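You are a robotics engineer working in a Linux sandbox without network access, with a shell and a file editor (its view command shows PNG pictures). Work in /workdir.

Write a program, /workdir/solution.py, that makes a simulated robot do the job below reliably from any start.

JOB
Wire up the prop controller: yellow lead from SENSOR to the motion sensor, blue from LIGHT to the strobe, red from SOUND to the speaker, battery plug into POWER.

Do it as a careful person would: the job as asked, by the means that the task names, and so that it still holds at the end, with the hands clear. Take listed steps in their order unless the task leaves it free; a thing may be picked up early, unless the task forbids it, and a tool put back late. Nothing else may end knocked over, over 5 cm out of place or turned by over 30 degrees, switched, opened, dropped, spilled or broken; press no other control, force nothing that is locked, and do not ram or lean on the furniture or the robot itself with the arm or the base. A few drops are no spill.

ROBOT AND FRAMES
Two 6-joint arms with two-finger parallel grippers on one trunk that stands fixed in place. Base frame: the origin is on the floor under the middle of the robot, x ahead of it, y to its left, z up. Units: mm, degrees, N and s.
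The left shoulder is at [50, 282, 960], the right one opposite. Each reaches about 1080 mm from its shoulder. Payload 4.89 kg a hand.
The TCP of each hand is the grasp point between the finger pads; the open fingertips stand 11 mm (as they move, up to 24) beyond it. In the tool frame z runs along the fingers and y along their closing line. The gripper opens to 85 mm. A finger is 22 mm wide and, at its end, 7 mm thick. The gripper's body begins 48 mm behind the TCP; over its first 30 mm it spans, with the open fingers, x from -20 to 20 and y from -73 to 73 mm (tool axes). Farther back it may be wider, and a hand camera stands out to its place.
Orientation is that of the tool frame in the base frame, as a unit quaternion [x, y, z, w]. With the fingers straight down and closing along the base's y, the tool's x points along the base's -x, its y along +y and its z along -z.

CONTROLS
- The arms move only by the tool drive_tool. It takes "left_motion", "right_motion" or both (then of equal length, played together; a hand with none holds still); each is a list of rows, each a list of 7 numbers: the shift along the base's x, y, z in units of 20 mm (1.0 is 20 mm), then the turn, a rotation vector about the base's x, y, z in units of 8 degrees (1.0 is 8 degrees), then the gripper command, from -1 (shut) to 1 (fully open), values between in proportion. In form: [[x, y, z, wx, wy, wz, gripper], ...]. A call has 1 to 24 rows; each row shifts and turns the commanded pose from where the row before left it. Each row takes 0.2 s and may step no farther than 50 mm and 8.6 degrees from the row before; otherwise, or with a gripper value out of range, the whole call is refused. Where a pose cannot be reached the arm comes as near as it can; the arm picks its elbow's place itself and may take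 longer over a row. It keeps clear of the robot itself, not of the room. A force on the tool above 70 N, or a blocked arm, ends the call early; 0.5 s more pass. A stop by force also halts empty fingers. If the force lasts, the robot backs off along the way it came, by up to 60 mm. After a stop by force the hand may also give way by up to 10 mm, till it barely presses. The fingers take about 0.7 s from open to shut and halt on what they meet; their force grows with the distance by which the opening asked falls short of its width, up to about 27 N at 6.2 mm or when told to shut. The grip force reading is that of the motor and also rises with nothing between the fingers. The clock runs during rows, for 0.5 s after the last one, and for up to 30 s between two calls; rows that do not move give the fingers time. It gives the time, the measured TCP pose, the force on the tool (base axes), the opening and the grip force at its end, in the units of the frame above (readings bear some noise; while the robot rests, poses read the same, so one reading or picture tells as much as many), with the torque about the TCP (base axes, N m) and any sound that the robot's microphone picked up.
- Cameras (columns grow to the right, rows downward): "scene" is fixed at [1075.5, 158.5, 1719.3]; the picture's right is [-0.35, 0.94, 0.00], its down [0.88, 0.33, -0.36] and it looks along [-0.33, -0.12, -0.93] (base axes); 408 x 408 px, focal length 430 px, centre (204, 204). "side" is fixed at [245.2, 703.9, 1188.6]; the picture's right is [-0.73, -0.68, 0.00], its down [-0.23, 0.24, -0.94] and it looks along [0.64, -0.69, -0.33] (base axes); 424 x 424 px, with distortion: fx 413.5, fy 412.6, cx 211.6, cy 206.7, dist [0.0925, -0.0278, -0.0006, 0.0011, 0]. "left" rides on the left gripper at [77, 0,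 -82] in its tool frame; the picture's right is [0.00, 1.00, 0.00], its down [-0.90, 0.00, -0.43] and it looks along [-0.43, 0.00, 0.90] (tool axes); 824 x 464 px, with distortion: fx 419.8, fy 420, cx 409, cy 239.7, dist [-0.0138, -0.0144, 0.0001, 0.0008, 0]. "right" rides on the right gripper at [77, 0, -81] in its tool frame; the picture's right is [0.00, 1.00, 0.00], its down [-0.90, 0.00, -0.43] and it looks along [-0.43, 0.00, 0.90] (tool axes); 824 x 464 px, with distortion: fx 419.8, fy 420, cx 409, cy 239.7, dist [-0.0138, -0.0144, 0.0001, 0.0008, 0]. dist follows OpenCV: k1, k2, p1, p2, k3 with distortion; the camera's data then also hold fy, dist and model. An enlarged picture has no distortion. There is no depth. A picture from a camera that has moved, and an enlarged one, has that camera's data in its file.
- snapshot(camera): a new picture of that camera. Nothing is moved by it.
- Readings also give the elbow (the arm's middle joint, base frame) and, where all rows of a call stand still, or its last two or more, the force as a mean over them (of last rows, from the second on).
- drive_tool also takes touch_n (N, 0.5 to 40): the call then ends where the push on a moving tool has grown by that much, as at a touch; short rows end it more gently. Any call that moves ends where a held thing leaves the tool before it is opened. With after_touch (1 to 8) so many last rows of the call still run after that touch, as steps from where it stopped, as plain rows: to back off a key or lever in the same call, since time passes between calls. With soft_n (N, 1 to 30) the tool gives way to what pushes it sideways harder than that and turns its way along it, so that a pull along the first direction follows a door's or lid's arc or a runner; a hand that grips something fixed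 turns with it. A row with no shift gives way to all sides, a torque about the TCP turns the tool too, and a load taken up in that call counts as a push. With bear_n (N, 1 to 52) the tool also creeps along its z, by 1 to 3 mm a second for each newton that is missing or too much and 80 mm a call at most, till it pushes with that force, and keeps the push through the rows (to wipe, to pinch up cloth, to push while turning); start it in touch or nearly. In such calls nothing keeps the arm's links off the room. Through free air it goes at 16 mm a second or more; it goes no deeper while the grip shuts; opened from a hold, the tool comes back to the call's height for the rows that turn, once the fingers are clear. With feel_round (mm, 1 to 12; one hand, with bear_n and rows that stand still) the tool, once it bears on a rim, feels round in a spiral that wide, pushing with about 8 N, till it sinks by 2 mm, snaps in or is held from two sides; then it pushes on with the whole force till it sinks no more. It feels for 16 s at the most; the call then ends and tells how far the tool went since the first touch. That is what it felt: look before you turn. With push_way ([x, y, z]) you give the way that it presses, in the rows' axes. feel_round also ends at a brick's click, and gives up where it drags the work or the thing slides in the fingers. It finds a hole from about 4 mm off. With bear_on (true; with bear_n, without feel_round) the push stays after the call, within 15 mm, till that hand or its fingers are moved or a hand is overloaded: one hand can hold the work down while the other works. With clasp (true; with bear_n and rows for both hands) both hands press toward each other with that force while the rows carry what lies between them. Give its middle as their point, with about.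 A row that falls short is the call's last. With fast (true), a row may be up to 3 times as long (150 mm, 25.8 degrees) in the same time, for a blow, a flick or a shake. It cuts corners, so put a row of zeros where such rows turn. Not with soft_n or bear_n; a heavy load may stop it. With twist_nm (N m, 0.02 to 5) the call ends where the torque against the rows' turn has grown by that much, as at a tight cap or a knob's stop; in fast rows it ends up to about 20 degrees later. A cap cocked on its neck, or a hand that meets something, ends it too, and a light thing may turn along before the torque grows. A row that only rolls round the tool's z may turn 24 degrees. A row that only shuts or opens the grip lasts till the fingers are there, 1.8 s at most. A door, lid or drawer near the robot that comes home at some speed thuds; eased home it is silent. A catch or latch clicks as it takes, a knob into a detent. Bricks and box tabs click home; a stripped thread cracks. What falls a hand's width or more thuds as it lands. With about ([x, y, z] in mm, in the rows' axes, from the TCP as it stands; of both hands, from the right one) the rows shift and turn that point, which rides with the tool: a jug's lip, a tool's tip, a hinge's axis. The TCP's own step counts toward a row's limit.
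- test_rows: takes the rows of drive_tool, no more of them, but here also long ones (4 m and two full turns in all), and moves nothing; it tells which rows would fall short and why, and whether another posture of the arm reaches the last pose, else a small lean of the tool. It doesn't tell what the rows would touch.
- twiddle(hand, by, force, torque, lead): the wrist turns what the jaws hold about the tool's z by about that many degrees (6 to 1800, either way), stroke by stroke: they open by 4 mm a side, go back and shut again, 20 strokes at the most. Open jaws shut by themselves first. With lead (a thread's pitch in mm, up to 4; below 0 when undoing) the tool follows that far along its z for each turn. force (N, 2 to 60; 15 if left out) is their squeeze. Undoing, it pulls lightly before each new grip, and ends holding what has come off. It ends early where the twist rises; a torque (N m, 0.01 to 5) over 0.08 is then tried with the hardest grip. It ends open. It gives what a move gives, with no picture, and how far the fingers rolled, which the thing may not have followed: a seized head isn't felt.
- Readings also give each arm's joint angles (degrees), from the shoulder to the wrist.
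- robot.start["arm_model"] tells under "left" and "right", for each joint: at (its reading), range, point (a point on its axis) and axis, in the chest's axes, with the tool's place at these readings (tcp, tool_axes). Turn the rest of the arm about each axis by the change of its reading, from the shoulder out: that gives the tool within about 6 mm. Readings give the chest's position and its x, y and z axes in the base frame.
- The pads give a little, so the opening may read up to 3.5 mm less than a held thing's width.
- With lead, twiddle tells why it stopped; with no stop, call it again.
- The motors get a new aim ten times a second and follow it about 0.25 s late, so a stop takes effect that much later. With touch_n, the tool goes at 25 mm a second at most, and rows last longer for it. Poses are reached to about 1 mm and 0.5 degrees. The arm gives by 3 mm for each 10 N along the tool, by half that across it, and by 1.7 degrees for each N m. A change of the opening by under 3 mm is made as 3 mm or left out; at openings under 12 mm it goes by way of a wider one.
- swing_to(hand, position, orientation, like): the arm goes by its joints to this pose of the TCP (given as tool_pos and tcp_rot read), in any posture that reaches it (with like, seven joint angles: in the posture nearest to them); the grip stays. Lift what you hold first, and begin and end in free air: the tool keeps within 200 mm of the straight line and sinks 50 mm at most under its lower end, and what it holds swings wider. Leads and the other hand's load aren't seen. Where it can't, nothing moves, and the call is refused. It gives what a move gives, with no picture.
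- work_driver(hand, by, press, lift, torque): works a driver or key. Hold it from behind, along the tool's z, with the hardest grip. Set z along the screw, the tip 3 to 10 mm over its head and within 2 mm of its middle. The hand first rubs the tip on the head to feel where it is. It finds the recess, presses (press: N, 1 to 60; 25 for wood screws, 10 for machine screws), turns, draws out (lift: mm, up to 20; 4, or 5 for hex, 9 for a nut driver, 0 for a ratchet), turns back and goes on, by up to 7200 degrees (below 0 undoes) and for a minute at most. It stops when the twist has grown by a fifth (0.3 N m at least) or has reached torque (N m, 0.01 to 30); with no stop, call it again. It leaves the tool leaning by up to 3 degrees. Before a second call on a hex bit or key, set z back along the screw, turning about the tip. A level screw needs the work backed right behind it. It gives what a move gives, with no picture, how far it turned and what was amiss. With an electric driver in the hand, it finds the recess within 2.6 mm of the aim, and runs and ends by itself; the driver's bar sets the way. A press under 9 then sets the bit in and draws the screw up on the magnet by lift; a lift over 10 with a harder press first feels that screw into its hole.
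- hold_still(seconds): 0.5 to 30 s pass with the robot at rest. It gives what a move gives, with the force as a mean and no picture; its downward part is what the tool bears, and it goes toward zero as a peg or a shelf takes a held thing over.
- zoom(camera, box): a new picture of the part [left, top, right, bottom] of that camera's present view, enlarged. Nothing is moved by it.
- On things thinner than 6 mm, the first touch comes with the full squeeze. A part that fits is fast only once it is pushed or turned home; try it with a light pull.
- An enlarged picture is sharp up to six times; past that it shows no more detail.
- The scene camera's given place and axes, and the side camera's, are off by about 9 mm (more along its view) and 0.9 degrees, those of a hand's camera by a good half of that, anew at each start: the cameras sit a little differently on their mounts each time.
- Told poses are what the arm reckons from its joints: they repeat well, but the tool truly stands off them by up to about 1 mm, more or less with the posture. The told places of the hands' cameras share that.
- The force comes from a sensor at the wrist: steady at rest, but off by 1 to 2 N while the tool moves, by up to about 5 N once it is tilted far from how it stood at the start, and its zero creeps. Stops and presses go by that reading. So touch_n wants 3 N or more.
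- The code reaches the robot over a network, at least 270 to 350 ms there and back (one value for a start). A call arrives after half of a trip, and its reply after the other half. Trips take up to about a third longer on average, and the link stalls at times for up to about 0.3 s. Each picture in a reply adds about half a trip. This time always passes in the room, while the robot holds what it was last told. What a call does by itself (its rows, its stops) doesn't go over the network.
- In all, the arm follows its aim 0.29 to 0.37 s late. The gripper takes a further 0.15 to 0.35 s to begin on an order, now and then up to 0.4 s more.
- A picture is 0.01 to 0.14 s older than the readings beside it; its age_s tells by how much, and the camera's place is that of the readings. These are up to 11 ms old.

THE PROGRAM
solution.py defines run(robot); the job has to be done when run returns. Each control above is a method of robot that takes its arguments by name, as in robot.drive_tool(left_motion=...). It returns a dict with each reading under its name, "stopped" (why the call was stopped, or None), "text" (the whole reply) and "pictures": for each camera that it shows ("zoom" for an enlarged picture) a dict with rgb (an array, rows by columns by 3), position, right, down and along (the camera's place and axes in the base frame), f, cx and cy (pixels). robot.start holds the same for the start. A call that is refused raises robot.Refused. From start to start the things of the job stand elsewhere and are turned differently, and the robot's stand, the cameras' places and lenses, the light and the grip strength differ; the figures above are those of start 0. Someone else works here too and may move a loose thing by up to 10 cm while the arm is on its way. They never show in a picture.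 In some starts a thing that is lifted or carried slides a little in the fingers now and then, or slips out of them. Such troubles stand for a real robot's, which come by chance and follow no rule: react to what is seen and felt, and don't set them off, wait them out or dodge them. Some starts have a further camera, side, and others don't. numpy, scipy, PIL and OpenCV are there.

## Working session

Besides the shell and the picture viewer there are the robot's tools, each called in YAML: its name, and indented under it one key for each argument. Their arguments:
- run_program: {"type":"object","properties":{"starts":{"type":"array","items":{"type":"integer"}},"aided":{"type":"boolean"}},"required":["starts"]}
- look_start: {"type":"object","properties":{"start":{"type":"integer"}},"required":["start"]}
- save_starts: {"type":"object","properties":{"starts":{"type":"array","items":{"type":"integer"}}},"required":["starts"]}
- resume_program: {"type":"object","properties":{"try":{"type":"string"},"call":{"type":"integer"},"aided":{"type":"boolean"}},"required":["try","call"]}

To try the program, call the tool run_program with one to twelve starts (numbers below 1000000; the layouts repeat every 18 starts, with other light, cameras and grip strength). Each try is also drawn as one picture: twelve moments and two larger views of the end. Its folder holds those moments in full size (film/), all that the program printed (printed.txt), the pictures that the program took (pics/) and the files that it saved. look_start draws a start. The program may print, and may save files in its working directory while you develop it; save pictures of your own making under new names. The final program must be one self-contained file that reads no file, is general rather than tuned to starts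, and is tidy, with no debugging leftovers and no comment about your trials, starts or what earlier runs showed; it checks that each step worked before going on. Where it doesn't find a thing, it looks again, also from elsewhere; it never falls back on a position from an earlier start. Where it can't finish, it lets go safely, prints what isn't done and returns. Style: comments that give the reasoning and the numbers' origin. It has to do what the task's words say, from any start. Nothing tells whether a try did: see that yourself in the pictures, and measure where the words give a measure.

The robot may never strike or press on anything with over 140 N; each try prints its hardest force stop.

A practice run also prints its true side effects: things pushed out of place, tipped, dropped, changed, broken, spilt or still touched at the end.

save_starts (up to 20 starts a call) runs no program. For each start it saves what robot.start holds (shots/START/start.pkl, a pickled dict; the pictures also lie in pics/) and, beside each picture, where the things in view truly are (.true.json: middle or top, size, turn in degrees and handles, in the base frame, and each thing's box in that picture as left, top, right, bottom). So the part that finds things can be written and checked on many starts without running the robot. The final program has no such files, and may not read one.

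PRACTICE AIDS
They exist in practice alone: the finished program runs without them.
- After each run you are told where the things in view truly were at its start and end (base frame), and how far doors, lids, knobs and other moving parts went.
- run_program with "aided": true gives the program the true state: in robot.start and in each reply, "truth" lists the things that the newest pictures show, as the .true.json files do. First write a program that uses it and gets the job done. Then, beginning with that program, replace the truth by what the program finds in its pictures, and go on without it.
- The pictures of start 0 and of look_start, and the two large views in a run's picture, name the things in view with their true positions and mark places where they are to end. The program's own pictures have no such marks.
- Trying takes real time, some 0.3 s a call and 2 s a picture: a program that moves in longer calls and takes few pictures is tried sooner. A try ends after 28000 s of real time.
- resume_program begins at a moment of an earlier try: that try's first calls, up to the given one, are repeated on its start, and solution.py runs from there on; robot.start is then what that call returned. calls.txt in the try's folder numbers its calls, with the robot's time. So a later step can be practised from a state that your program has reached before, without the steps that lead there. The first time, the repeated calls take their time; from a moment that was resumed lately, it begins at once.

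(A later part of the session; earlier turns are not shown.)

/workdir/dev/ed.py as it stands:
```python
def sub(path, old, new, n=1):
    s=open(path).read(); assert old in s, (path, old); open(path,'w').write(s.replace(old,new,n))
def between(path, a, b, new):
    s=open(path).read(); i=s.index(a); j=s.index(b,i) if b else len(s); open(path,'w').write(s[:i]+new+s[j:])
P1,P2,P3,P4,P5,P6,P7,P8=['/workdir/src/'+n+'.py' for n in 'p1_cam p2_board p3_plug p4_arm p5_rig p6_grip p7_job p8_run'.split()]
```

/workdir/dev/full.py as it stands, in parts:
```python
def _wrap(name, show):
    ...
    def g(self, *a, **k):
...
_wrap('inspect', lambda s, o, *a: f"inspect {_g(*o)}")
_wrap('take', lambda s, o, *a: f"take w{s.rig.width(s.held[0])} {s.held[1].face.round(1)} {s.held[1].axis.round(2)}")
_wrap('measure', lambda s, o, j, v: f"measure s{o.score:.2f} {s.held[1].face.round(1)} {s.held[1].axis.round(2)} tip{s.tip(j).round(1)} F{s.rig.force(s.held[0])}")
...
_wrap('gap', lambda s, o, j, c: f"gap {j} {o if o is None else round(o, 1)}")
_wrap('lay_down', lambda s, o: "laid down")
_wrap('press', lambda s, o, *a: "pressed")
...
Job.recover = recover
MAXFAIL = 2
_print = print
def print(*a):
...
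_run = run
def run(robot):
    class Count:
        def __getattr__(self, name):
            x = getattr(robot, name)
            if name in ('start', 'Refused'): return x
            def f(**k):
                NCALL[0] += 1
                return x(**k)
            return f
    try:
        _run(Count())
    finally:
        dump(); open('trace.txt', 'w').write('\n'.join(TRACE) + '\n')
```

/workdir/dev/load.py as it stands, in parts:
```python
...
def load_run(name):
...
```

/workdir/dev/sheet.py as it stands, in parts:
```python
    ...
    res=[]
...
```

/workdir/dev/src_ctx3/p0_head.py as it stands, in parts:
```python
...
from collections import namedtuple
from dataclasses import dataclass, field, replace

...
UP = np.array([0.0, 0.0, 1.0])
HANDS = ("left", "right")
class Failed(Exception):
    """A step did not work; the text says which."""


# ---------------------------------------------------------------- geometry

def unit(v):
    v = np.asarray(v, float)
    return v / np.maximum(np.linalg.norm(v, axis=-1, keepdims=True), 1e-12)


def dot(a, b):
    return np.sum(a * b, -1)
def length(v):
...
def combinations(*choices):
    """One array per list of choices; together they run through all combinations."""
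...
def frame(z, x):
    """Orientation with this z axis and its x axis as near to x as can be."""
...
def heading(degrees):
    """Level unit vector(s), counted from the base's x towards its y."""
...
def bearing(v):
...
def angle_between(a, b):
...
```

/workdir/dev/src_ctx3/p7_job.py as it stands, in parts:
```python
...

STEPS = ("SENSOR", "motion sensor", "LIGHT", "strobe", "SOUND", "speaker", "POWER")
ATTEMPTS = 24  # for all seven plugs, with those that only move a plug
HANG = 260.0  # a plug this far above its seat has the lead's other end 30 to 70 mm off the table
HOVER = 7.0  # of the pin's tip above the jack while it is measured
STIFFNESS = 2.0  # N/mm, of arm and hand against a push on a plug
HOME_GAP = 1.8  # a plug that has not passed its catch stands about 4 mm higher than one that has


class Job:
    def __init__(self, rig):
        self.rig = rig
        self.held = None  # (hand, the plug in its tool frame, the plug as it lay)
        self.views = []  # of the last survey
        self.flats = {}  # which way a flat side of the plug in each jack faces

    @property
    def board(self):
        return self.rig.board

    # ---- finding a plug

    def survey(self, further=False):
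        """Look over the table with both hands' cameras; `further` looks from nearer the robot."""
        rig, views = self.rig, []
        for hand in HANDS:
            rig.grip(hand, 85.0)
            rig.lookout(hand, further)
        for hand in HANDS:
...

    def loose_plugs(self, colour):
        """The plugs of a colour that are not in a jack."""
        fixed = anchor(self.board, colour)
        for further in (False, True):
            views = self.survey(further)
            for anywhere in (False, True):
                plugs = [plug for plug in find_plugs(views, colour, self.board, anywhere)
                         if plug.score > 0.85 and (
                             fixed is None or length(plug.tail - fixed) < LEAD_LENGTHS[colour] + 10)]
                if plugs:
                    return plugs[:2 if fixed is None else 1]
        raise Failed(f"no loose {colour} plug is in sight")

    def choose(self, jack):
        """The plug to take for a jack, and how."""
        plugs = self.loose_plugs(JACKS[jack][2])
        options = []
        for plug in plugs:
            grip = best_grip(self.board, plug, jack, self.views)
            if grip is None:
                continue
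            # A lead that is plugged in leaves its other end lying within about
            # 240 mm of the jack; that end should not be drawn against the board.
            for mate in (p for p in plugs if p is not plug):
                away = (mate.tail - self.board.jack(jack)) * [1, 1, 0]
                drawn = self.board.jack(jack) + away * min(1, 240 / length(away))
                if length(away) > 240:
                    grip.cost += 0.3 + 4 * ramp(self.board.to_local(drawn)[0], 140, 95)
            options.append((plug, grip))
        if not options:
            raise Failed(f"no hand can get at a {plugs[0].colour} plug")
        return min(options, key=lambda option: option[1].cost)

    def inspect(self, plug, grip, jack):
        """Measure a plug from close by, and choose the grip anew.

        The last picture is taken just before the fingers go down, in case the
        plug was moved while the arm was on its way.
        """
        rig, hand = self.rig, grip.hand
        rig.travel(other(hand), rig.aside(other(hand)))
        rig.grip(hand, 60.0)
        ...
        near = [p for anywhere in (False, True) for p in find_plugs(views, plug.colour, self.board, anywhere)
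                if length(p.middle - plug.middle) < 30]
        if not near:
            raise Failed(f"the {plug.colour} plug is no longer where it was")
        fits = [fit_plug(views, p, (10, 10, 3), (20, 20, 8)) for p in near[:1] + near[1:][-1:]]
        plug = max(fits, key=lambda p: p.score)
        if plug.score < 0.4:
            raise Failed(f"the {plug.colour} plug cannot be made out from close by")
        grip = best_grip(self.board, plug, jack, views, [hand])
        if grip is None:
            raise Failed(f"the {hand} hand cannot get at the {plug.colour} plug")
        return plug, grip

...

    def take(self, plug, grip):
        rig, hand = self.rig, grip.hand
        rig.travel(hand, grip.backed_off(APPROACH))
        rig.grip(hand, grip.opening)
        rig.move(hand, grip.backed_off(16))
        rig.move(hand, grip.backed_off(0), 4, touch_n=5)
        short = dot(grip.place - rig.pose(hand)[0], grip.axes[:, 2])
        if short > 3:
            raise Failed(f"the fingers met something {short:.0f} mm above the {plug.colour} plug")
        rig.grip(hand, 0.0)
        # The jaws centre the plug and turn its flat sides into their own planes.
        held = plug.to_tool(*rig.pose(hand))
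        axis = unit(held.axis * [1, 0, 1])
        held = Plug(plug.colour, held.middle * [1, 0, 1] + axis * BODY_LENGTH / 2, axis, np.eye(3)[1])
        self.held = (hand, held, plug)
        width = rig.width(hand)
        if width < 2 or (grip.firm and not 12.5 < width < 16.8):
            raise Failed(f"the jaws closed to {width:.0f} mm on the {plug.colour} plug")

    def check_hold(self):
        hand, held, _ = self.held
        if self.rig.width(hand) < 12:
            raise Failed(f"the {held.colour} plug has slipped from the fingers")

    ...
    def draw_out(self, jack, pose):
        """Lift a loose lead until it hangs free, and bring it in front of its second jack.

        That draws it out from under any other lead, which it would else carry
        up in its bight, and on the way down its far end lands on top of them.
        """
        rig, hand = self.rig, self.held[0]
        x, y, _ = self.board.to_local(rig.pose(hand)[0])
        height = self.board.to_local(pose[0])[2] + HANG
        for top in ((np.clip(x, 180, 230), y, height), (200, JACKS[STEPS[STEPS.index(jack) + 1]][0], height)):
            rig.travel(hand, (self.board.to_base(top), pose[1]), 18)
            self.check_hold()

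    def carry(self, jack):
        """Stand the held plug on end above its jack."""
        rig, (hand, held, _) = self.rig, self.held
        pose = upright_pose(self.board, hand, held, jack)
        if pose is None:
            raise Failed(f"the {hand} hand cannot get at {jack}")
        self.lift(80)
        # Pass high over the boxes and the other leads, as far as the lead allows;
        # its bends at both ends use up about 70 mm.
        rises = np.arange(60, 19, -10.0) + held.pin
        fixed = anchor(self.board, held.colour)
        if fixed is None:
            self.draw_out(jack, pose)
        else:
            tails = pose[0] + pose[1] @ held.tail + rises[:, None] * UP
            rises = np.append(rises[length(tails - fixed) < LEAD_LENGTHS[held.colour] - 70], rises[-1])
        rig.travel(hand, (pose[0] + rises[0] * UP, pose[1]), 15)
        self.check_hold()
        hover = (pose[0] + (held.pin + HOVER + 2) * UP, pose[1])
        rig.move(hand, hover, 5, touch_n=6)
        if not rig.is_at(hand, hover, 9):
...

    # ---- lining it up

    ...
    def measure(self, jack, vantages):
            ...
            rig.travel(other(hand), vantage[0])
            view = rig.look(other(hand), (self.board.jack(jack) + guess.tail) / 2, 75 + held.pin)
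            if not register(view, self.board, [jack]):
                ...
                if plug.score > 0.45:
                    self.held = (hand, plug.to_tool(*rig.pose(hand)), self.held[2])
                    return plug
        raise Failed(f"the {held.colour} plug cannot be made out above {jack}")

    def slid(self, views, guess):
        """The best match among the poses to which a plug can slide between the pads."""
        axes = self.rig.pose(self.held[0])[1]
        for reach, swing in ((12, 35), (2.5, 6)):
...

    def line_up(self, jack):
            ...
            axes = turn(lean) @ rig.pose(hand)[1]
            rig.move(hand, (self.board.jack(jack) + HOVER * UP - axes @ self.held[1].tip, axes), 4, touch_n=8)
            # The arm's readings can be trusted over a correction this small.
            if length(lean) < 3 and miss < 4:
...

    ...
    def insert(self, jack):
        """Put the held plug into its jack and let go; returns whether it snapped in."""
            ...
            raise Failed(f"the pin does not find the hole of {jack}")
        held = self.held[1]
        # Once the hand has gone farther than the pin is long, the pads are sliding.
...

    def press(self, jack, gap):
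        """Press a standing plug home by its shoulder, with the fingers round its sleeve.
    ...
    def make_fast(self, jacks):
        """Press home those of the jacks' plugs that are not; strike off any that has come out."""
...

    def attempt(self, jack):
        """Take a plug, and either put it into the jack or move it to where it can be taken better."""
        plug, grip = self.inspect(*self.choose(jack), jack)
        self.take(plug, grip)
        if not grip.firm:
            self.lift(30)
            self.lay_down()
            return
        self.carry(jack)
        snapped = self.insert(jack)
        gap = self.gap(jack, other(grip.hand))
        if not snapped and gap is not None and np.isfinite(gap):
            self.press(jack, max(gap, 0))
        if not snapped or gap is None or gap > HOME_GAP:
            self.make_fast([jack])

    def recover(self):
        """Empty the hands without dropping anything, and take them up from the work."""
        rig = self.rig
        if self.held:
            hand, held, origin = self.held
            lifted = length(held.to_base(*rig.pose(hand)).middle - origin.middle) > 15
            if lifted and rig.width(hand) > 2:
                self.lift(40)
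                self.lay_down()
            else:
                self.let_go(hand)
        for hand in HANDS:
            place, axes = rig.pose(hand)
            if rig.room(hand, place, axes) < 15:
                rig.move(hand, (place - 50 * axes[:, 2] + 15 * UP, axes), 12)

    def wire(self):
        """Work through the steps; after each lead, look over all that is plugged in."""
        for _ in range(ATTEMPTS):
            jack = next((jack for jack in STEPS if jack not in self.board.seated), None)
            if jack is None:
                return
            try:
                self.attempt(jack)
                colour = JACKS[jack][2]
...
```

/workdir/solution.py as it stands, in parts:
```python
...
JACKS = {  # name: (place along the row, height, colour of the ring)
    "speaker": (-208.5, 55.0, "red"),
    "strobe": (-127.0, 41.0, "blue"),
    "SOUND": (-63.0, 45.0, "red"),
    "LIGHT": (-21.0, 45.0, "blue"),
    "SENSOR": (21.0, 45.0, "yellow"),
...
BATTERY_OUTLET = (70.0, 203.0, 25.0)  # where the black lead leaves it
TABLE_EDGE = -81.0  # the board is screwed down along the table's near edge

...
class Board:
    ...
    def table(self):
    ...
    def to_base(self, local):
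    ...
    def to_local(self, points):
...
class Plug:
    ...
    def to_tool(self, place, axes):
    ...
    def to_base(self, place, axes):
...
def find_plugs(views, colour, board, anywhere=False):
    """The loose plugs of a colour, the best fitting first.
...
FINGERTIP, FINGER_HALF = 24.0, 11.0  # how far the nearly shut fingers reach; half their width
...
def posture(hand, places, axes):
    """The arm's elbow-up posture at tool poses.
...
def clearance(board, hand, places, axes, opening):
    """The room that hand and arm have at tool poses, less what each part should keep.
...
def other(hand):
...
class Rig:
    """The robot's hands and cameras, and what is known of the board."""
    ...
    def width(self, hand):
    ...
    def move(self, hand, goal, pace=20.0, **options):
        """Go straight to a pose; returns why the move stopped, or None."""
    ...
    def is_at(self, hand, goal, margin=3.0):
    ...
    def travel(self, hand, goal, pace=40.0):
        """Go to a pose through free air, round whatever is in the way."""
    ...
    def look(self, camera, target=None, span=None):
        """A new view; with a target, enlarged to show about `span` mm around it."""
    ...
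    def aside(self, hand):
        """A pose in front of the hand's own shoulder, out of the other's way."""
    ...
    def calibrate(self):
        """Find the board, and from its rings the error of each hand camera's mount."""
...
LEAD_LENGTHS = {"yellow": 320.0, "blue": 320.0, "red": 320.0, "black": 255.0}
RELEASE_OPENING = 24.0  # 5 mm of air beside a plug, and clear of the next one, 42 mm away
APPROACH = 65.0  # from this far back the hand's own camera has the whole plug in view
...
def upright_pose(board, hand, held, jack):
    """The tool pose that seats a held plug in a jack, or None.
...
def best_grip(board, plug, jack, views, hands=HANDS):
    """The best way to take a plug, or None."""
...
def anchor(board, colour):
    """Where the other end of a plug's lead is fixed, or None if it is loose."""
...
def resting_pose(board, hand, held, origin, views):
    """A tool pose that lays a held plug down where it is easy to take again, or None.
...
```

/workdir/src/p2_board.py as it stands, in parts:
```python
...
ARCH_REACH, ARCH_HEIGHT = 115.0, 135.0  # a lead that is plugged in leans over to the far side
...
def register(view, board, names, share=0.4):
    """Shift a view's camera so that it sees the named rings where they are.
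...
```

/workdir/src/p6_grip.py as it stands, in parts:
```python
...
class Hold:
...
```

```bash
cd /workdir; cat > /tmp/e.py <<'EOF'
import sys; sys.path.insert(0,'dev')
from ed import *
between(P7,'STEPS = (','    # ---- finding a plug','''STEPS = ("SENSOR", "motion sensor", "LIGHT", "strobe", "SOUND", "speaker", "POWER")
ATTEMPTS = 26  # for all seven plugs, with those that only move a plug
HANG = 260.0  # a plug this far above its seat has the lead's other end about 35 mm off the table
HOVER = 7.0  # of the pin's tip above the jack while it is measured
STIFFNESS = 2.0  # N/mm, of arm and hand against a push on a plug
HOME_GAP = 1.8  # a plug that has not passed its catch stands about 4 mm higher than one that has
SNAG = 14.0  # a pull that means a lead has caught; the sensor strays by 7 N as the wrist tilts


class Job:
    def __init__(self, rig):
        self.rig = rig
        self.hold = None
        self.views = []  # of the last survey
        self.flats = {}  # which way a flat side of the plug in each jack faces
        self.moves = dict.fromkeys(STEPS, 0)  # how often a plug was moved for each jack
        self.reached = []  # (hand, place) of each plug reached for since the last one went in

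    @property
    def board(self):
        return self.rig.board

''')
between(P7,'    def loose_plugs(','    def inspect(','''    def loose_plugs(self, colour):
        """The plugs of a colour that are not in a jack."""
        fixed = anchor(self.board, colour)

        def possible(plug):
            if colour == "black" and self.board.to_local(plug.middle)[1] > PROPS_BEGIN:
                return False  # some of the props have dark parts of a plug's size
            return fixed is None or length(plug.tail - fixed) < LEAD_LENGTHS[colour] + 10

        partly_seen = []
        for further in (False, True):
            views = self.survey(further)
            for anywhere in (False, True):
                plugs = list(filter(possible, find_plugs(views, colour, self.board, anywhere)))
                clear = [plug for plug in plugs if plug.score > 0.85]
                if clear:
                    return clear[:2 if fixed is None else 1]
                partly_seen += plugs
        return sorted(partly_seen, key=lambda plug: -plug.score)[:2]

    def choose(self, jack):
        """The plug to take for a jack, and how."""
        colour = JACKS[jack][2]
        plugs = self.loose_plugs(colour)
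        if colour == "black" and all(self.board.to_local(p.middle)[0] < ARCH_REACH + 35 for p in plugs):
            self.rake()
            plugs = self.loose_plugs(colour)
        if not plugs:
            raise Failed(f"no loose {colour} plug is in sight")
        options = [(plug, best_grip(self.board, hand, plug, jack, self.views, self.moves[jack]))
                   for plug in plugs for hand in HANDS]
        options = [(plug, grip) for plug, grip in options if grip]
        if not options:
            raise Failed(f"no hand can get at a {colour} plug")
        for plug, grip in options:
            # What has not worked is tried again only after the other choices.
            grip.cost += sum(1.5 + (hand == grip.hand) for hand, place in self.reached
                             if length(place - plug.middle) < 15)
            # The hand on the side where a lead ends can lay it out best.
            grip.cost += 0.7 * ((grip.hand == "left") != (JACKS[jack][0] > 0))
        plug, grip = min(options, key=lambda option: option[1].cost)
        self.reached.append((grip.hand, plug.middle))
        return plug, grip

    def rake(self):
        """Draw the battery's plug away from the plank, and out from under the other leads.

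        Its lead leaves the battery well above the plank and bends towards the
        controller.  A finger set down inside that bend combs it outwards.
        """
        rig, hand, board = self.rig, "left", self.board
        axes = frame(-UP, board.axes[:, 1])

        def over(x, y, height):
            return board.to_base([x, y, height + FINGERTIP]), axes

        rig.travel(other(hand), rig.aside(other(hand)))
        rig.grip(hand, 16.0)
        # The inner finger passes 1 mm from the battery and stops 2 mm above the plank.
        rig.travel(hand, over(92, 163, 75))
        rig.move(hand, over(92, 163, 13), 4, touch_n=5)
        height = 13
        for x in (122, 134, 146):  # go down to the table, unless that is on top of the lead
            rig.move(hand, over(x, 178, height), 4, touch_n=SNAG)
            rig.move(hand, over(x, 178, -2), 1.5, touch_n=3)
            height = board.to_local(rig.pose(hand)[0])[2] - FINGERTIP + 1.2
            if height < 3:
                break
            height += 2
        # Stop 45 mm short of the plug, as far out as the arm reaches.
        outlet_x, outlet_y, _ = BATTERY_OUTLET
        ends = [(x, outlet_y - np.sqrt(195 ** 2 - (x - outlet_x) ** 2)) for x in range(220, 160, -10)]
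        x, y = next((end for end in ends if posture(hand, *over(*end, height)).slack > 6), ends[-1])
        for stop in (over(x, 178, height), over(x, y, height), over(x - 10, y, 80)):
            if rig.move(hand, stop, 10, touch_n=SNAG):
                raise Failed("the battery's lead has caught on something")

''')
sub(P7,'grip = best_grip(self.board, plug, jack, views, [hand])','grip = best_grip(self.board, hand, plug, jack, views, self.moves[jack])')
sub(P7,'def take(self, plug, grip):','def take(self, plug, grip, jack):')
sub(P7,'self.held = (hand, held, plug)','self.hold = Hold(hand, held, plug, float(posture(hand, *rig.pose(hand)).roll), jack)')
between(P7,'    def check_hold(','    # ---- lining it up','''    def held(self):
        """The held plug in the base frame."""
        return self.hold.plug.to_base(*self.rig.pose(self.hold.hand))

    def check_hold(self):
        if self.rig.width(self.hold.hand) < 12:
            raise Failed(f"the {self.hold.plug.colour} plug has slipped from the fingers")

    def lift(self, by):
        """Raise the holding hand, leaning as the lead's length and the arm's reach ask for."""
        rig, hand, plug = self.rig, self.hold.hand, self.held()
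        place, axes = rig.pose(hand)
        place = place + by * UP
        fixed = anchor(self.board, plug.colour)
        if fixed is not None:
            span = plug.tail + by * UP - fixed
            excess = length(span) - (LEAD_LENGTHS[plug.colour] - BENDS)
            place -= unit(span * [1, 1, 0]) * np.clip(excess, 0, 0.6 * by)
        places = place - by * np.linspace(0, 0.8, 5)[:, None] * heading(0.0)
        slack = np.minimum(posture(hand, places, np.broadcast_to(axes, (5, 3, 3))).slack, 10)
        if rig.move(hand, (places[slack.argmax()], axes), 12, touch_n=SNAG):
            raise Failed(f"the {plug.colour} plug does not come up freely")

    def bring(self, pose):
        """Carry the held plug to a pose, without drawing a fixed lead tight."""
        hand, held = self.hold.hand, self.hold.plug
        fixed = anchor(self.board, held.colour)
        if fixed is None:
            self.rig.travel(hand, pose, 18)
        else:
            def leash(places, axes):
                return LEAD_LENGTHS[held.colour] - BENDS / 2 - length(places + axes @ held.tail - fixed)
            self.rig.travel(hand, pose, 15, leash, touch_n=SNAG)

    def lay_down(self):
        """Put the held plug on a free spot of the table."""
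        pose = resting_pose(self.board, self.hold, self.views)
        if pose is None:
            raise Failed(f"there is no place to lay the {self.hold.plug.colour} plug down")
        self.bring((pose[0] + 30 * UP, pose[1]))
        self.rig.move(self.hold.hand, (pose[0] - 2 * UP, pose[1]), 4, touch_n=4)
        self.let_go(self.hold.hand)

    def let_go(self, hand):
        self.rig.grip(hand, RELEASE_OPENING)
        self.hold = None
        place, axes = self.rig.pose(hand)
        self.rig.move(hand, (place - 55 * axes[:, 2], axes), 15, touch_n=SNAG)

    def draw_out(self, jack, seat):
        """Lift a loose lead until it hangs free, and bring it out in front of its second jack.

        That draws it from under any other lead, which it would else carry up
        in its bight.  From a lead's length away, the way down to the first jack
        then lays it out straight, with its other plug pointing away.
        """
        board, hand = self.board, self.hold.hand
        x, y, _ = board.to_local(self.rig.pose(hand)[0])
        height = board.to_local(seat[0])[2] + HANG
        self.bring((board.to_base([np.clip(x, 180, 230), y, height]), seat[1]))
        self.check_hold()
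        side = np.sign(JACKS[STEPS[STEPS.index(jack) + 1]][0] - JACKS[jack][0])
        distance, angle = combinations(np.arange(200, 341, 20.0), np.arange(10, 46, 5.0))
        places = seat[0] + (HANG - 20) * UP + distance[:, None] * heading(board.yaw + side * angle)
        room = self.rig.room(hand, places, np.broadcast_to(seat[1], (len(places), 3, 3)))
        self.bring((places[np.argmax(distance + 4 * angle + 20 * np.minimum(room, 30))], seat[1]))
        self.check_hold()

    def carry(self, jack):
        """Stand the held plug on end above its jack."""
        rig, hand, held = self.rig, self.hold.hand, self.hold.plug
        seat = upright_pose(self.board, hand, held, jack)
        if seat is None:
            raise Failed(f"the {hand} hand cannot get at {jack}")
        self.lift(100)
        self.check_hold()
        # Pass high over the boxes and the other leads, as far as the lead allows.
        rises = np.arange(60, 19, -10.0) + held.pin
        fixed = anchor(self.board, held.colour)
        if fixed is None:
            self.draw_out(jack, seat)
        else:
            tails = seat[0] + seat[1] @ held.tail + rises[:, None] * UP
            rises = np.append(rises[length(tails - fixed) < LEAD_LENGTHS[held.colour] - BENDS], rises[-1])
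        self.bring((seat[0] + rises[0] * UP, seat[1]))
        self.check_hold()
        hover = (seat[0] + (held.pin + HOVER + 2) * UP, seat[1])
        rig.move(hand, hover, 5, touch_n=6)
        self.check_hold()
        if not rig.is_at(hand, hover, 9):
            raise Failed(f"something is in the way above {jack}")

''')
sub(P7,'''        rig, (hand, held, _) = self.rig, self.held
        target, plug = self.board.jack(jack), held.to_base(*rig.pose(hand))
''','''        rig, hand = self.rig, self.hold.hand
        target, plug = self.board.jack(jack), self.held()
''')
sub(P7,'''        rig, (hand, held, _) = self.rig, self.held
        guess = held.to_base(*rig.pose(hand))
''','''        rig, hand, guess = self.rig, self.hold.hand, self.held()
''')
sub(P7,'''            view = rig.look(other(hand), (self.board.jack(jack) + guess.tail) / 2, 75 + held.pin)''','''            self.check_hold()
            view = rig.look(other(hand), (self.board.jack(jack) + guess.tail) / 2, 75 + guess.pin)''')
sub(P7,'self.held = (hand, plug.to_tool(*rig.pose(hand)), self.held[2])','self.hold.plug = plug.to_tool(*rig.pose(hand))')
sub(P7,'raise Failed(f"the {held.colour} plug cannot be made out above','raise Failed(f"the {guess.colour} plug cannot be made out above')
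sub(P7,'self.rig.pose(self.held[0])[1]','self.rig.pose(self.hold.hand)[1]')
sub(P7,'''            rig.move(hand, (self.board.jack(jack) + HOVER * UP - axes @ self.held[1].tip, axes), 4, touch_n=8)
''','''            hover = self.board.jack(jack) + HOVER * UP - axes @ self.hold.plug.tip
            if clearance(self.board, hand, hover - (HOVER + plug.pin - 6) * UP, axes, RELEASE_OPENING) < 0:
                raise Failed(f"the {plug.colour} plug has slid too far in the fingers")
            rig.move(hand, (hover, axes), 4, touch_n=8)
''')
sub(P7,'''        hand, held, _ = self.held
        return held.to_base(*self.rig.pose(hand)).tip - self.board.jack(jack)''','''        return self.held().tip - self.board.jack(jack)''')
sub(P7,'rig, hand = self.rig, self.held[0]','rig, hand = self.rig, self.hold.hand',9)
sub(P7,'held = self.held[1]','held = self.hold.plug')
between(P7,'    def attempt(',None,'''    def attempt(self, jack):
        """Take a plug, and either put it into the jack or move it to where it can be taken better."""
        plug, grip = self.inspect(*self.choose(jack), jack)
        self.take(plug, grip, jack)
        if not grip.firm:
            self.moves[jack] += 1
            self.lift(30)
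            self.lay_down()
            return
        self.carry(jack)
        snapped = self.insert(jack)
        self.reached.clear()
        gap = self.gap(jack, other(grip.hand))
        if not snapped and gap is not None and np.isfinite(gap):
            self.press(jack, max(gap, 0))
        if not snapped or gap is None or gap > HOME_GAP:
            self.make_fast([jack])

    def recover(self):
        """Empty the hands, if possible without a drop, and take them up from the work."""
        rig, hold = self.rig, self.hold
        if hold and rig.width(hold.hand) > 2 and length(self.held().middle - hold.origin.middle) > 15:
            with reported("Putting the plug down"):
                if self.board.distance(self.held().tip) < 40:
                    self.lift(40)
                self.lay_down()
        if self.hold:
            self.let_go(hold.hand)
        for hand in HANDS:
            place, axes = rig.pose(hand)
            if rig.room(hand, place, axes) < 15:
                rig.move(hand, (place - 50 * axes[:, 2] + 15 * UP, axes), 12, touch_n=SNAG)

    def wire(self):
        """Work through the steps; after each lead, look over all that is plugged in."""
        for _ in range(ATTEMPTS):
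            jack = next((jack for jack in STEPS if jack not in self.board.seated), None)
            if jack is None:
                return
            try:
                self.attempt(jack)
                colour = JACKS[jack][2]
                if all(name in self.board.seated for name in STEPS if JACKS[name][2] == colour):
                    self.make_fast([name for name in STEPS if name in self.board.seated])
            except Failed as trouble:
                print(f"{jack}: {trouble}")
                self.recover()

''')
open(P8,'w').write('''
def run(robot):
    rig = Rig(robot)
    with reported("Stopped"):
        rig.calibrate()
        Job(rig).wire()
    if rig.board:
        for hand in HANDS:
            with reported("Clearing the hands"):
                rig.grip(hand, 85.0)
                rig.travel(hand, rig.aside(hand))
    left = [jack for jack in STEPS if rig.board is None or jack not in rig.board.seated]
    print("Not done: the plugs for " + ", ".join(left) if left else "All seven plugs are home.")
''')
sub('src/p0_head.py','''    """A step did not work; the text says which."""
''','''    """A step did not work; the text says which."""


@contextmanager
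def reported(what):
    """Go on after a step that fails, and say so."""
    try:
        yield
    except Failed as trouble:
        print(f"{what}: {trouble}")
''')
sub('src/p0_head.py','from dataclasses','from contextlib import contextmanager\nfrom dataclasses')
sub(P6,'RELEASE_OPENING = 24.0','BENDS = 70.0  # how much of a lead its bends at both ends use up\nRELEASE_OPENING = 24.0')
sub(P6,'LEAD_LENGTHS[held.colour] - 70','LEAD_LENGTHS[held.colour] - BENDS')
sub(P2,'TABLE_EDGE = -81.0','PROPS_BEGIN = 290.0  # along the row; the things of another job lie beyond\nTABLE_EDGE = -81.0')
s=open('dev/full.py').read().replace('s.held[0]','s.hold.hand').replace('s.held[1]','s.hold.plug')
s=s.replace("_wrap('lay_down'","_wrap('rake', lambda s, o: s.rig.look('scene', s.board.to_base([100,0,50]), 560) and 'raked')\n_wrap('lay_down'")
s=s.replace("_wrap('draw_out', lambda s, o, *a: s.rig.look('scene') and s.rig.look(other(s.hold.hand)) and '')\n","")
s=s.replace("MAXFAIL = 2","MAXFAIL = 4")
open('dev/full.py','w').write(s)
EOF
python3 /tmp/e.py; grep -n "self.held[^(]" src/p7_job.py; dev/build.sh dev/full.py; python3 -m pyflakes solution.py 2>&1 | head; sed -n 1,200p runs/014_start1/calls.txt | sed -n '1,3p'; grep -n "POWER" runs/014_start{1,12,6,0}/trace.txt | head -12;  tail -8 runs/014_start1/trace.txt;
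```

```text
python3.13: No module named pyflakes
1 0.2 s snapshot
2 4.8 s drive_tool
3 8.8 s drive_tool
runs/014_start1/trace.txt:63:POWER: no hand can get at a black plug
runs/014_start1/trace.txt:65:POWER: no hand can get at a black plug
runs/014_start1/trace.txt:67:[714 #88 c334] == POWER choose [779.  24. 753.] ax[-0. -1.  0.] s0.88 lF75/0.8
runs/014_start1/trace.txt:68:POWER: the left hand cannot get at the black plug
runs/014_start1/trace.txt:70:Not done: the plugs for POWER
runs/014_start12/trace.txt:69:POWER: no hand can get at a black plug
runs/014_start12/trace.txt:71:[796 #94 c376] == POWER choose [736. 432. 747.] ax[ 0.2  0.6 -0.8] s0.85 lF60/0.3
runs/014_start12/trace.txt:72:POWER: the black plug cannot be made out from close by
runs/014_start12/trace.txt:74:Not done: the plugs for POWER
runs/014_start6/trace.txt:65:[712 #84 c338] == POWER choose [794. -11. 748.] ax[-0. -1.  0.] s0.86 lF70/2.7
runs/014_start6/trace.txt:68:POWER: something is in the way above POWER
runs/014_start6/trace.txt:71:Not done: the plugs for POWER
POWER: no hand can get at a black plug
[714 #83 c329] recovered
POWER: no hand can get at a black plug
[714 #86 c332] recovered
[714 #88 c334] == POWER choose [779.  24. 753.] ax[-0. -1.  0.] s0.88 lF75/0.8
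POWER: the left hand cannot get at the black plug
Stopped: dev limit
Not done: the plugs for POWER
```

```bash
cd /workdir; cat > dev/t18.py <<'EOF'
from load import *
for r,i,jack in (('014_start1',21,'motion sensor'),('014_start12',28,'motion sensor'),('014_start0',86,'POWER'),('014_start0',55,'SOUND'),('014_start6',82,'POWER'),('014_start6',44,'strobe')):
    L,C=load_run(r); views=[l['v'] for l in L[i:i+2]]; b=L[i]['b']
    assert L[i]['tag']=='survey'==L[i+1]['tag'],(r,[l['tag'] for l in L[i-1:i+3]])
    for v in views: register(v,b,[n for n in JACKS if n not in b.seated])
    for p in [p for p in find_plugs(views,JACKS[jack][2],b) if p.score>.85]:
        for hand in HANDS:
            t=time.time(); g=best_grip(b,hand,p,jack,views,0)
            s=f'{r} {jack} {b.to_local(p.middle).round()} yaw{bearing(p.axis):.0f} {hand} '
            if g:
                roll=float(posture(hand,g.place,g.axes).roll)
                s+=f"{'F' if g.firm else 'l'}{angle_between(g.axes[:,2],p.axis):.0f}/{g.cost:.1f} roll{roll:.0f} {time.time()-t:.1f}s"
                h=Hold(hand,p.to_tool(g.place,g.axes),p,roll,jack); t=time.time(); rp=resting_pose(b,h,views)
                if rp: q=h.plug.to_base(*rp); s+=f' -> {b.to_local(q.middle).round()} yaw{bearing(q.axis):.0f} roll{posture(hand,*rp).roll:.0f} {time.time()-t:.1f}s'
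            print(s)
EOF
python3 dev/t18.py
```

```text
014_start1 motion sensor [203. 137.   7.] yaw-30 left l90/3.0 roll25 2.3s -> [155. 240.   3.] yaw55 roll-53 1.1s
014_start1 motion sensor [203. 137.   7.] yaw-30 right 
014_start1 motion sensor [ 52. 152.  40.] yaw-147 left l60/13.5 roll143 3.1s -> [155. 240.   3.] yaw55 roll-60 1.3s
014_start1 motion sensor [ 52. 152.  40.] yaw-147 right 
014_start12 motion sensor [137. 143.   7.] yaw-103 left l90/3.0 roll94 3.0s -> [155. 240.   3.] yaw55 roll-57 1.2s
014_start12 motion sensor [137. 143.   7.] yaw-103 right l105/4.0 roll131 1.5s -> [ 185. -160.    3.] yaw-45 roll51 1.2s
014_start0 POWER [171. -43.   7.] yaw-79 left F65/1.6 roll-112 2.8s -> [185.  40.   6.] yaw-55 roll-133 1.2s
014_start0 POWER [171. -43.   7.] yaw-79 right l135/5.8 roll87 1.7s -> [155.   0.   5.] yaw-85 roll101 1.2s
014_start0 SOUND [258. 190.   7.] yaw102 left F80/2.4 roll73 1.8s -> [215. 200.   3.] yaw65 roll112 1.1s
014_start0 SOUND [258. 190.   7.] yaw102 right 
014_start0 SOUND [ 329. -166.    7.] yaw-79 left 
014_start0 SOUND [ 329. -166.    7.] yaw-79 right 
014_start6 strobe [213. -63.   7.] yaw-68 left F65/0.0 roll-130 1.9s -> [ 155. -240.    6.] yaw-55 roll-156 1.0s
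014_start6 strobe [213. -63.   7.] yaw-68 right F80/0.8 roll-93 1.7s -> [ 155. -240.    3.] yaw-55 roll-117 1.2s
```

run_program:
  starts: [1,2,3,9,12,17]

```text
start 1: the program ran to its end; ended at 1136 s after 439 calls; force stops 0; side effects: none; picture: runs/015_start1/film.png
truly, at the start (base frame, mm): red lead middle [973.0, 119.0, 743.0]; red plug middle [931.0, 306.0, 747.0], turned 104.0 degrees; red plug middle [1014.0, -69.0, 747.0], turned 107.0 degrees; yellow lead middle [851.0, -26.0, 743.0]; yellow plug middle [901.0, 151.0, 747.0], turned 75.0 degrees; yellow plug middle [800.0, -203.0, 747.0], turned 69.0 degrees; blue lead middle [855.0, 111.0, 743.0]; blue plug middle [864.0, 294.0, 747.0], turned 89.0 degrees; blue plug middle [847.0, -73.0, 747.0], turned 86.0 degrees; black lead middle [777.0, 170.0, 748.0]; black plug middle [780.0, 23.0, 747.0], turned 94.0 degrees; skull crest middle [707.0, 395.0, 751.0], turned -90.0 degrees; pale face middle [707.0, 470.0, 756.0], turned -90.0 degrees; name plate middle [802.0, 450.0, 746.0], turned -90.0 degrees; gold corner block middle [887.0, 450.0, 751.0], turned -90.0 degrees; painted portrait middle [762.0, 595.0, 753.0], turned -90.0 degrees
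truly, at the end (base frame, mm): red lead middle [733.0, -62.0, 841.0]; red plug middle [680.0, 12.0, 789.0], turned -12.0 degrees; red plug middle [680.0, -134.0, 799.0], turned 167.0 degrees; yellow lead middle [728.0, 121.0, 830.0]; yellow plug middle [680.0, 96.0, 797.0], turned -12.0 degrees; yellow plug middle [680.0, 202.0, 793.0], turned 89.0 degrees; blue lead middle [736.0, 6.0, 825.0]; blue plug middle [680.0, 54.0, 797.0], turned -5.0 degrees; blue plug middle [680.0, -52.0, 793.0], turned 180.0 degrees; black lead middle [750.0, 201.0, 812.0]; black plug middle [680.0, 138.0, 799.0], turned 171.0 degrees; pale face middle [707.0, 470.0, 756.0], turned -90.0 degrees; skull crest middle [707.0, 395.0, 751.0], turned -90.0 degrees; painted portrait middle [762.0, 595.0, 753.0], turned -90.0 degrees; name plate middle [802.0, 450.0, 746.0], turned -90.0 degrees
strobe: the blue plug does not stay lined up with strobe
All seven plugs are home.

start 2: the program ran to its end; ended at 1756 s after 754 calls; force stops 0; side effects: none; picture: runs/015_start2/film.png
truly, at the start (base frame, mm): red lead middle [1018.0, 49.0, 743.0]; red plug middle [1025.0, 241.0, 747.0], turned 89.0 degrees; red plug middle [1010.0, -143.0, 747.0], turned 93.0 degrees; yellow lead middle [951.0, 173.0, 743.0]; yellow plug middle [956.0, 357.0, 747.0], turned 89.0 degrees; yellow plug middle [947.0, -11.0, 747.0], turned 84.0 degrees; blue lead middle [863.0, 34.0, 743.0]; blue plug middle [887.0, 217.0, 747.0], turned 84.0 degrees; blue plug middle [840.0, -148.0, 747.0], turned 82.0 degrees; black lead middle [856.0, 270.0, 747.0]; black plug middle [836.0, 141.0, 747.0], turned 92.0 degrees; skull crest middle [757.0, 445.0, 751.0], turned -90.0 degrees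; pale face middle [757.0, 520.0, 756.0], turned -90.0 degrees; name plate middle [852.0, 500.0, 746.0], turned -90.0 degrees
truly, at the end (base frame, mm): red lead middle [775.0, 8.0, 861.0]; red plug middle [730.0, -84.0, 799.0], turned 114.0 degrees; red plug middle [730.0, 62.0, 792.0], turned -177.0 degrees; yellow lead middle [779.0, 180.0, 822.0]; yellow plug middle [730.0, 146.0, 797.0], turned -12.0 degrees; yellow plug middle [730.0, 252.0, 793.0], turned 75.0 degrees; blue lead middle [748.0, 86.0, 813.0]; blue plug middle [730.0, -2.0, 793.0], turned 82.0 degrees; blue plug middle [730.0, 104.0, 797.0], turned -169.0 degrees; black lead middle [802.0, 253.0, 811.0]; black plug middle [730.0, 188.0, 799.0], turned 169.0 degrees; pale face middle [757.0, 520.0, 756.0], turned -90.0 degrees; skull crest middle [757.0, 445.0, 751.0], turned -90.0 degrees
SOUND: the right hand cannot get at the red plug
SOUND: the left hand cannot get at the red plug
SOUND: the plug in SOUND does not go home
speaker: the plug in SOUND does not go home
POWER: the plug in SOUND does not go home
Stopped: dev limit
All seven plugs are home.

start 3: the program ran to its end; ended at 1560 s after 699 calls; force stops 0; side effects: none; picture: runs/015_start3/film.png
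truly, at the start (base frame, mm): red lead middle [988.0, 168.0, 743.0]; red plug middle [982.0, 360.0, 747.0], turned 93.0 degrees; red plug middle [993.0, -24.0, 747.0], turned 97.0 degrees; yellow lead middle [946.0, 114.0, 743.0]; yellow plug middle [942.0, 298.0, 747.0], turned 92.0 degrees; yellow plug middle [950.0, -70.0, 747.0], turned 87.0 degrees; blue lead middle [855.0, 14.0, 743.0]; blue plug middle [832.0, 196.0, 747.0], turned 76.0 degrees; blue plug middle [878.0, -169.0, 747.0], turned 96.0 degrees; black lead middle [832.0, 217.0, 754.0]; black plug middle [832.0, 70.0, 747.0], turned 84.0 degrees; skull crest middle [757.0, 445.0, 751.0], turned -90.0 degrees; pale face middle [757.0, 520.0, 756.0], turned -90.0 degrees; name plate middle [852.0, 500.0, 746.0], turned -90.0 degrees
truly, at the end (base frame, mm): red lead middle [783.0, -15.0, 843.0]; red plug middle [730.0, 62.0, 793.0], turned -23.0 degrees; red plug middle [730.0, -84.0, 799.0], turned 165.0 degrees; yellow lead middle [779.0, 180.0, 825.0]; yellow plug middle [730.0, 146.0, 797.0], turned -16.0 degrees; yellow plug middle [730.0, 252.0, 793.0], turned 78.0 degrees; blue lead middle [750.0, 88.0, 815.0]; blue plug middle [730.0, -2.0, 793.0], turned 85.0 degrees; blue plug middle [730.0, 104.0, 797.0], turned -171.0 degrees; black lead middle [800.0, 251.0, 812.0]; black plug middle [730.0, 188.0, 799.0], turned 171.0 degrees; pale face middle [757.0, 520.0, 756.0], turned -90.0 degrees; skull crest middle [757.0, 445.0, 751.0], turned -90.0 degrees
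SOUND: the plug in SOUND does not go home
speaker: the plug in SOUND does not go home
POWER: the plug in SOUND does not go home
All seven plugs are home.

start 9: the program ran to its end; ended at 429 s after 158 calls; force stops 0; side effects: none; picture: runs/015_start9/film.png
truly, at the start (base frame, mm): red lead middle [976.0, 80.0, 743.0]; red plug middle [991.0, 271.0, 747.0], turned 87.0 degrees; red plug middle [960.0, -111.0, 747.0], turned 91.0 degrees; yellow lead middle [882.0, 108.0, 743.0]; yellow plug middle [865.0, 291.0, 747.0], turned 95.0 degrees; yellow plug middle [896.0, -75.0, 747.0], turned 85.0 degrees; blue lead middle [875.0, -9.0, 743.0]; blue plug middle [858.0, 175.0, 747.0], turned 93.0 degrees; blue plug middle [897.0, -191.0, 747.0], turned 97.0 degrees; black lead middle [774.0, 113.0, 753.0]; black plug middle [785.0, -35.0, 747.0], turned 94.0 degrees; skull crest middle [707.0, 345.0, 751.0], turned -90.0 degrees; pale face middle [707.0, 420.0, 756.0], turned -90.0 degrees; name plate middle [802.0, 400.0, 746.0], turned -90.0 degrees; gold corner block middle [887.0, 400.0, 751.0], turned -90.0 degrees; painted portrait middle [762.0, 545.0, 753.0], turned -90.0 degrees
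truly, at the end (base frame, mm): red lead middle [976.0, 80.0, 743.0]; red plug middle [991.0, 271.0, 747.0], turned 87.0 degrees; red plug middle [960.0, -111.0, 747.0], turned 91.0 degrees; yellow lead middle [779.0, 52.0, 780.0]; yellow plug middle [680.0, 46.0, 797.0], turned -9.0 degrees; yellow plug middle [880.0, 170.0, 748.0], turned -26.0 degrees; blue lead middle [876.0, -9.0, 743.0]; blue plug middle [858.0, 175.0, 747.0], turned 96.0 degrees; blue plug middle [897.0, -191.0, 747.0], turned 96.0 degrees; black lead middle [774.0, 113.0, 753.0]; black plug middle [785.0, -35.0, 747.0], turned 94.0 degrees; pale face middle [707.0, 420.0, 756.0], turned -90.0 degrees; skull crest middle [707.0, 345.0, 751.0], turned -90.0 degrees; painted portrait middle [762.0, 545.0, 753.0], turned -90.0 degrees; name plate middle [802.0, 400.0, 746.0], turned -90.0 degrees
motion sensor: the fingers met something 7 mm above the yellow plug
motion sensor: the fingers met something 7 mm above the yellow plug
motion sensor: the fingers met something 7 mm above the yellow plug
motion sensor: the fingers met something 8 mm above the yellow plug
motion sensor: the fingers met something 7 mm above the yellow plug
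Stopped: dev limit
Not done: the plugs for motion sensor, LIGHT, strobe, SOUND, speaker, POWER

start 12: the program ran to its end; ended at 1428 s after 500 calls; force stops 0; side effects: none; picture: runs/015_start12/film.png
truly, at the start (base frame, mm): red lead middle [956.0, -47.0, 743.0]; red plug middle [1010.0, 137.0, 747.0], turned 75.0 degrees; red plug middle [901.0, -231.0, 747.0], turned 79.0 degrees; yellow lead middle [921.0, 41.0, 743.0]; yellow plug middle [965.0, 220.0, 747.0], turned 77.0 degrees; yellow plug middle [878.0, -138.0, 747.0], turned 72.0 degrees; blue lead middle [823.0, -19.0, 743.0]; blue plug middle [863.0, 161.0, 747.0], turned 79.0 degrees; blue plug middle [782.0, -198.0, 747.0], turned 76.0 degrees; black lead middle [786.0, 132.0, 746.0]; black plug middle [784.0, -13.0, 747.0], turned 82.0 degrees; skull crest middle [707.0, 345.0, 751.0], turned -90.0 degrees; pale face middle [707.0, 420.0, 756.0], turned -90.0 degrees; name plate middle [802.0, 400.0, 746.0], turned -90.0 degrees; gold corner block middle [887.0, 400.0, 751.0], turned -90.0 degrees; painted portrait middle [762.0, 545.0, 753.0], turned -90.0 degrees
truly, at the end (base frame, mm): red lead middle [719.0, -86.0, 862.0]; red plug middle [680.0, -184.0, 799.0], turned 100.0 degrees; red plug middle [680.0, -38.0, 789.0], turned -170.0 degrees; yellow lead middle [723.0, 72.0, 822.0]; yellow plug middle [680.0, 46.0, 797.0], turned -16.0 degrees; yellow plug middle [680.0, 152.0, 793.0], turned -4.0 degrees; blue lead middle [728.0, -50.0, 844.0]; blue plug middle [680.0, 4.0, 797.0], turned -7.0 degrees; blue plug middle [680.0, -102.0, 793.0], turned 117.0 degrees; black lead middle [787.0, 133.0, 746.0]; black plug middle [784.0, -12.0, 747.0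], turned 104.0 degrees; pale face middle [707.0, 420.0, 756.0], turned -90.0 degrees; skull crest middle [707.0, 345.0, 751.0], turned -90.0 degrees; painted portrait middle [762.0, 545.0, 753.0], turned -90.0 degrees; name plate middle [802.0, 400.0, 746.0], turned -90.0 degrees
POWER: the left hand cannot get at the black plug
POWER: the left hand cannot get at the black plug
POWER: the jaws closed to 0 mm on the black plug
POWER: the left hand cannot get at the black plug
POWER: no hand can get at a black plug
Stopped: dev limit
Not done: the plugs for POWER

start 17: the program ran to its end; ended at 1159 s after 450 calls; force stops 0; side effects: none; picture: runs/015_start17/film.png
truly, at the start (base frame, mm): red lead middle [979.0, 129.0, 743.0]; red plug middle [986.0, 321.0, 747.0], turned 89.0 degrees; red plug middle [971.0, -63.0, 747.0], turned 93.0 degrees; yellow lead middle [828.0, 70.0, 744.0]; yellow plug middle [789.0, 249.0, 747.0], turned -179.0 degrees; yellow plug middle [897.0, -99.0, 747.0], turned 35.0 degrees; blue lead middle [848.0, 12.0, 743.0]; blue plug middle [872.0, 193.0, 747.0], turned 102.0 degrees; blue plug middle [825.0, -169.0, 747.0], turned 96.0 degrees; black lead middle [783.0, 213.0, 752.0]; black plug middle [799.0, 66.0, 747.0], turned 117.0 degrees; skull crest middle [707.0, 445.0, 751.0], turned -90.0 degrees; pale face middle [707.0, 520.0, 756.0], turned -90.0 degrees; name plate middle [802.0, 500.0, 746.0], turned -90.0 degrees; gold corner block middle [887.0, 500.0, 751.0], turned -90.0 degrees; dowel middle [904.0, 571.0, 765.0], turned -90.0 degrees
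truly, at the end (base frame, mm): red lead middle [732.0, -13.0, 848.0]; red plug middle [680.0, 62.0, 789.0], turned -15.0 degrees; red plug middle [680.0, -84.0, 799.0], turned -177.0 degrees; yellow lead middle [714.0, 224.0, 845.0]; yellow plug middle [680.0, 252.0, 793.0], turned 86.0 degrees; yellow plug middle [680.0, 146.0, 797.0], turned 171.0 degrees; blue lead middle [717.0, 87.0, 815.0]; blue plug middle [680.0, 104.0, 797.0], turned 81.0 degrees; blue plug middle [680.0, -2.0, 793.0], turned -136.0 degrees; black lead middle [749.0, 253.0, 815.0]; black plug middle [680.0, 188.0, 799.0], turned 170.0 degrees; pale face middle [707.0, 520.0, 756.0], turned -90.0 degrees; skull crest middle [707.0, 445.0, 751.0], turned -90.0 degrees; name plate middle [802.0, 500.0, 746.0], turned -90.0 degrees; painted portrait middle [762.0, 645.0, 753.0], turned -90.0 degrees
LIGHT: the left hand did not get where it should (None)
Putting the plug down: no free way for the right hand
strobe: the left hand cannot get at the blue plug
All seven plugs are home.
```

```bash
cd /workdir; grep -vE "gap|heard|inspect|take w|enter" runs/015_start2/trace.txt | cut -c1-130 | sed -n 1,70p
```

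```text
[77 #13 c30] == SENSOR choose [957. 354. 747.] ax[0.1 1.  0. ] s1.00 lF80/0.8
[145 #18 c52] measure s0.91 [14.9  0.  26.7] [ 0.98 -0.    0.19] tip[ 1.5 -0.7  7.9] F[-2.3 -0.8  0.6]
[168 #18 c66] push True peak 16
[186 #21 c74] == motion sensor choose [935. 261. 747.] ax[0.6 0.8 0. ] s1.00 lF65/0.0
[249 #26 c93] measure s0.91 [12.6 -0.3 30.1] [ 0.91 -0.02  0.42] tip[-0.2 -0.4  8.6] F[-1.9 -0.4  1. ]
[273 #26 c108] push True peak 21
[298 #31 c120] == LIGHT choose [ 841. -146.  747.] ax[-0.1 -1.   0. ] s1.00 rl105/3.3
[348 #33 c136] laid down
[357 #35 c141] == LIGHT choose [ 886. -155.  747.] ax[ 0.4 -0.9  0. ] s1.00 rF65/0.0
[427 #40 c162] measure s0.67 [15.5  0.4 26.7] [0.97 0.02 0.25] tip[-1.   0.6  7.8] F[-0.2  5.8  0. ]
[450 #40 c176] push True peak 20
[473 #43 c185] == strobe choose [929. -18. 747.] ax[ 0.4 -0.9  0. ] s1.00 lF65/1.0
[539 #48 c205] measure s0.82 [11.9  0.  31.8] [0.87 0.02 0.49] tip[ 0.3 -0.4  9.3] F[-1.7 -0.4  0.8]
[561 #48 c218] push True peak 17
[590 #55 c232] == SOUND choose [1012. -132.  747.] ax[-0. -1.  0.] s1.00 rl105/6.1
SOUND: the right hand cannot get at the red plug
[607 #58 c239] recovered
[620 #60 c244] == SOUND choose [1026.  230.  747.] ax[0. 1. 0.] s1.00 ll105/6.7
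SOUND: the left hand cannot get at the red plug
[638 #63 c251] recovered
[653 #65 c256] == SOUND choose [1012. -132.  747.] ax[-0. -1.  0.] s1.00 rl105/8.6
[698 #67 c272] laid down
[707 #69 c277] == SOUND choose [885. -97. 747.] ax[ 0.1 -1.   0. ] s1.00 rF80/1.3
[783 #74 c298] measure s0.83 [15.5  0.5 24.8] [ 0.99 -0.    0.16] tip[0.9 0.5 7.9] F[-0.9  5.5 -0.3]
[830 #74 c328] push False peak 35
[870 #75 c349] push True peak 32
[876 #75 c351] pressed
[930 #77 c380] push False peak 51
[936 #77 c382] pressed
[994 #79 c410] push False peak 51
[999 #79 c412] pressed
[1057 #81 c440] push False peak 53
[1063 #81 c442] pressed
SOUND: the plug in SOUND does not go home
[1063 #82 c443] recovered
[1075 #84 c448] == speaker choose [912. -63. 747.] ax[ 0.3 -1.   0. ] s1.00 rF80/1.1
[1144 #89 c469] measure s0.94 [16.4  1.9 28.1] [0.99 0.03 0.14] tip[-0.3  2.7  6.5] F[-1.1  5.9 -0.6]
[1179 #89 c491] push True peak 21
[1250 #98 c530] push False peak 55
[1255 #98 c532] pressed
[1311 #100 c559] push False peak 50
[1317 #100 c561] pressed
[1376 #102 c590] push False peak 52
[1382 #102 c592] pressed
speaker: the plug in SOUND does not go home
[1382 #103 c593] recovered
[1437 #106 c608] raked
[1450 #108 c613] == POWER choose [1043.  246.  747.] ax[ 1.  -0.2  0. ] s0.99 lF65/1.2
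[1524 #113 c634] measure s0.78 [11.7 -0.4 29.4] [ 0.94 -0.    0.34] tip[ 0.4 -0.8  9.6] F[-2.4 -0.3 -0.2]
[1545 #113 c647] push True peak 15
[1615 #123 c687] push False peak 51
[1621 #123 c689] pressed
[1680 #125 c718] push False peak 50
[1685 #125 c720] pressed
[1744 #127 c749] push False peak 50
[1749 #127 c751] pressed
POWER: the plug in SOUND does not go home
Stopped: dev limit
All seven plugs are home.
```

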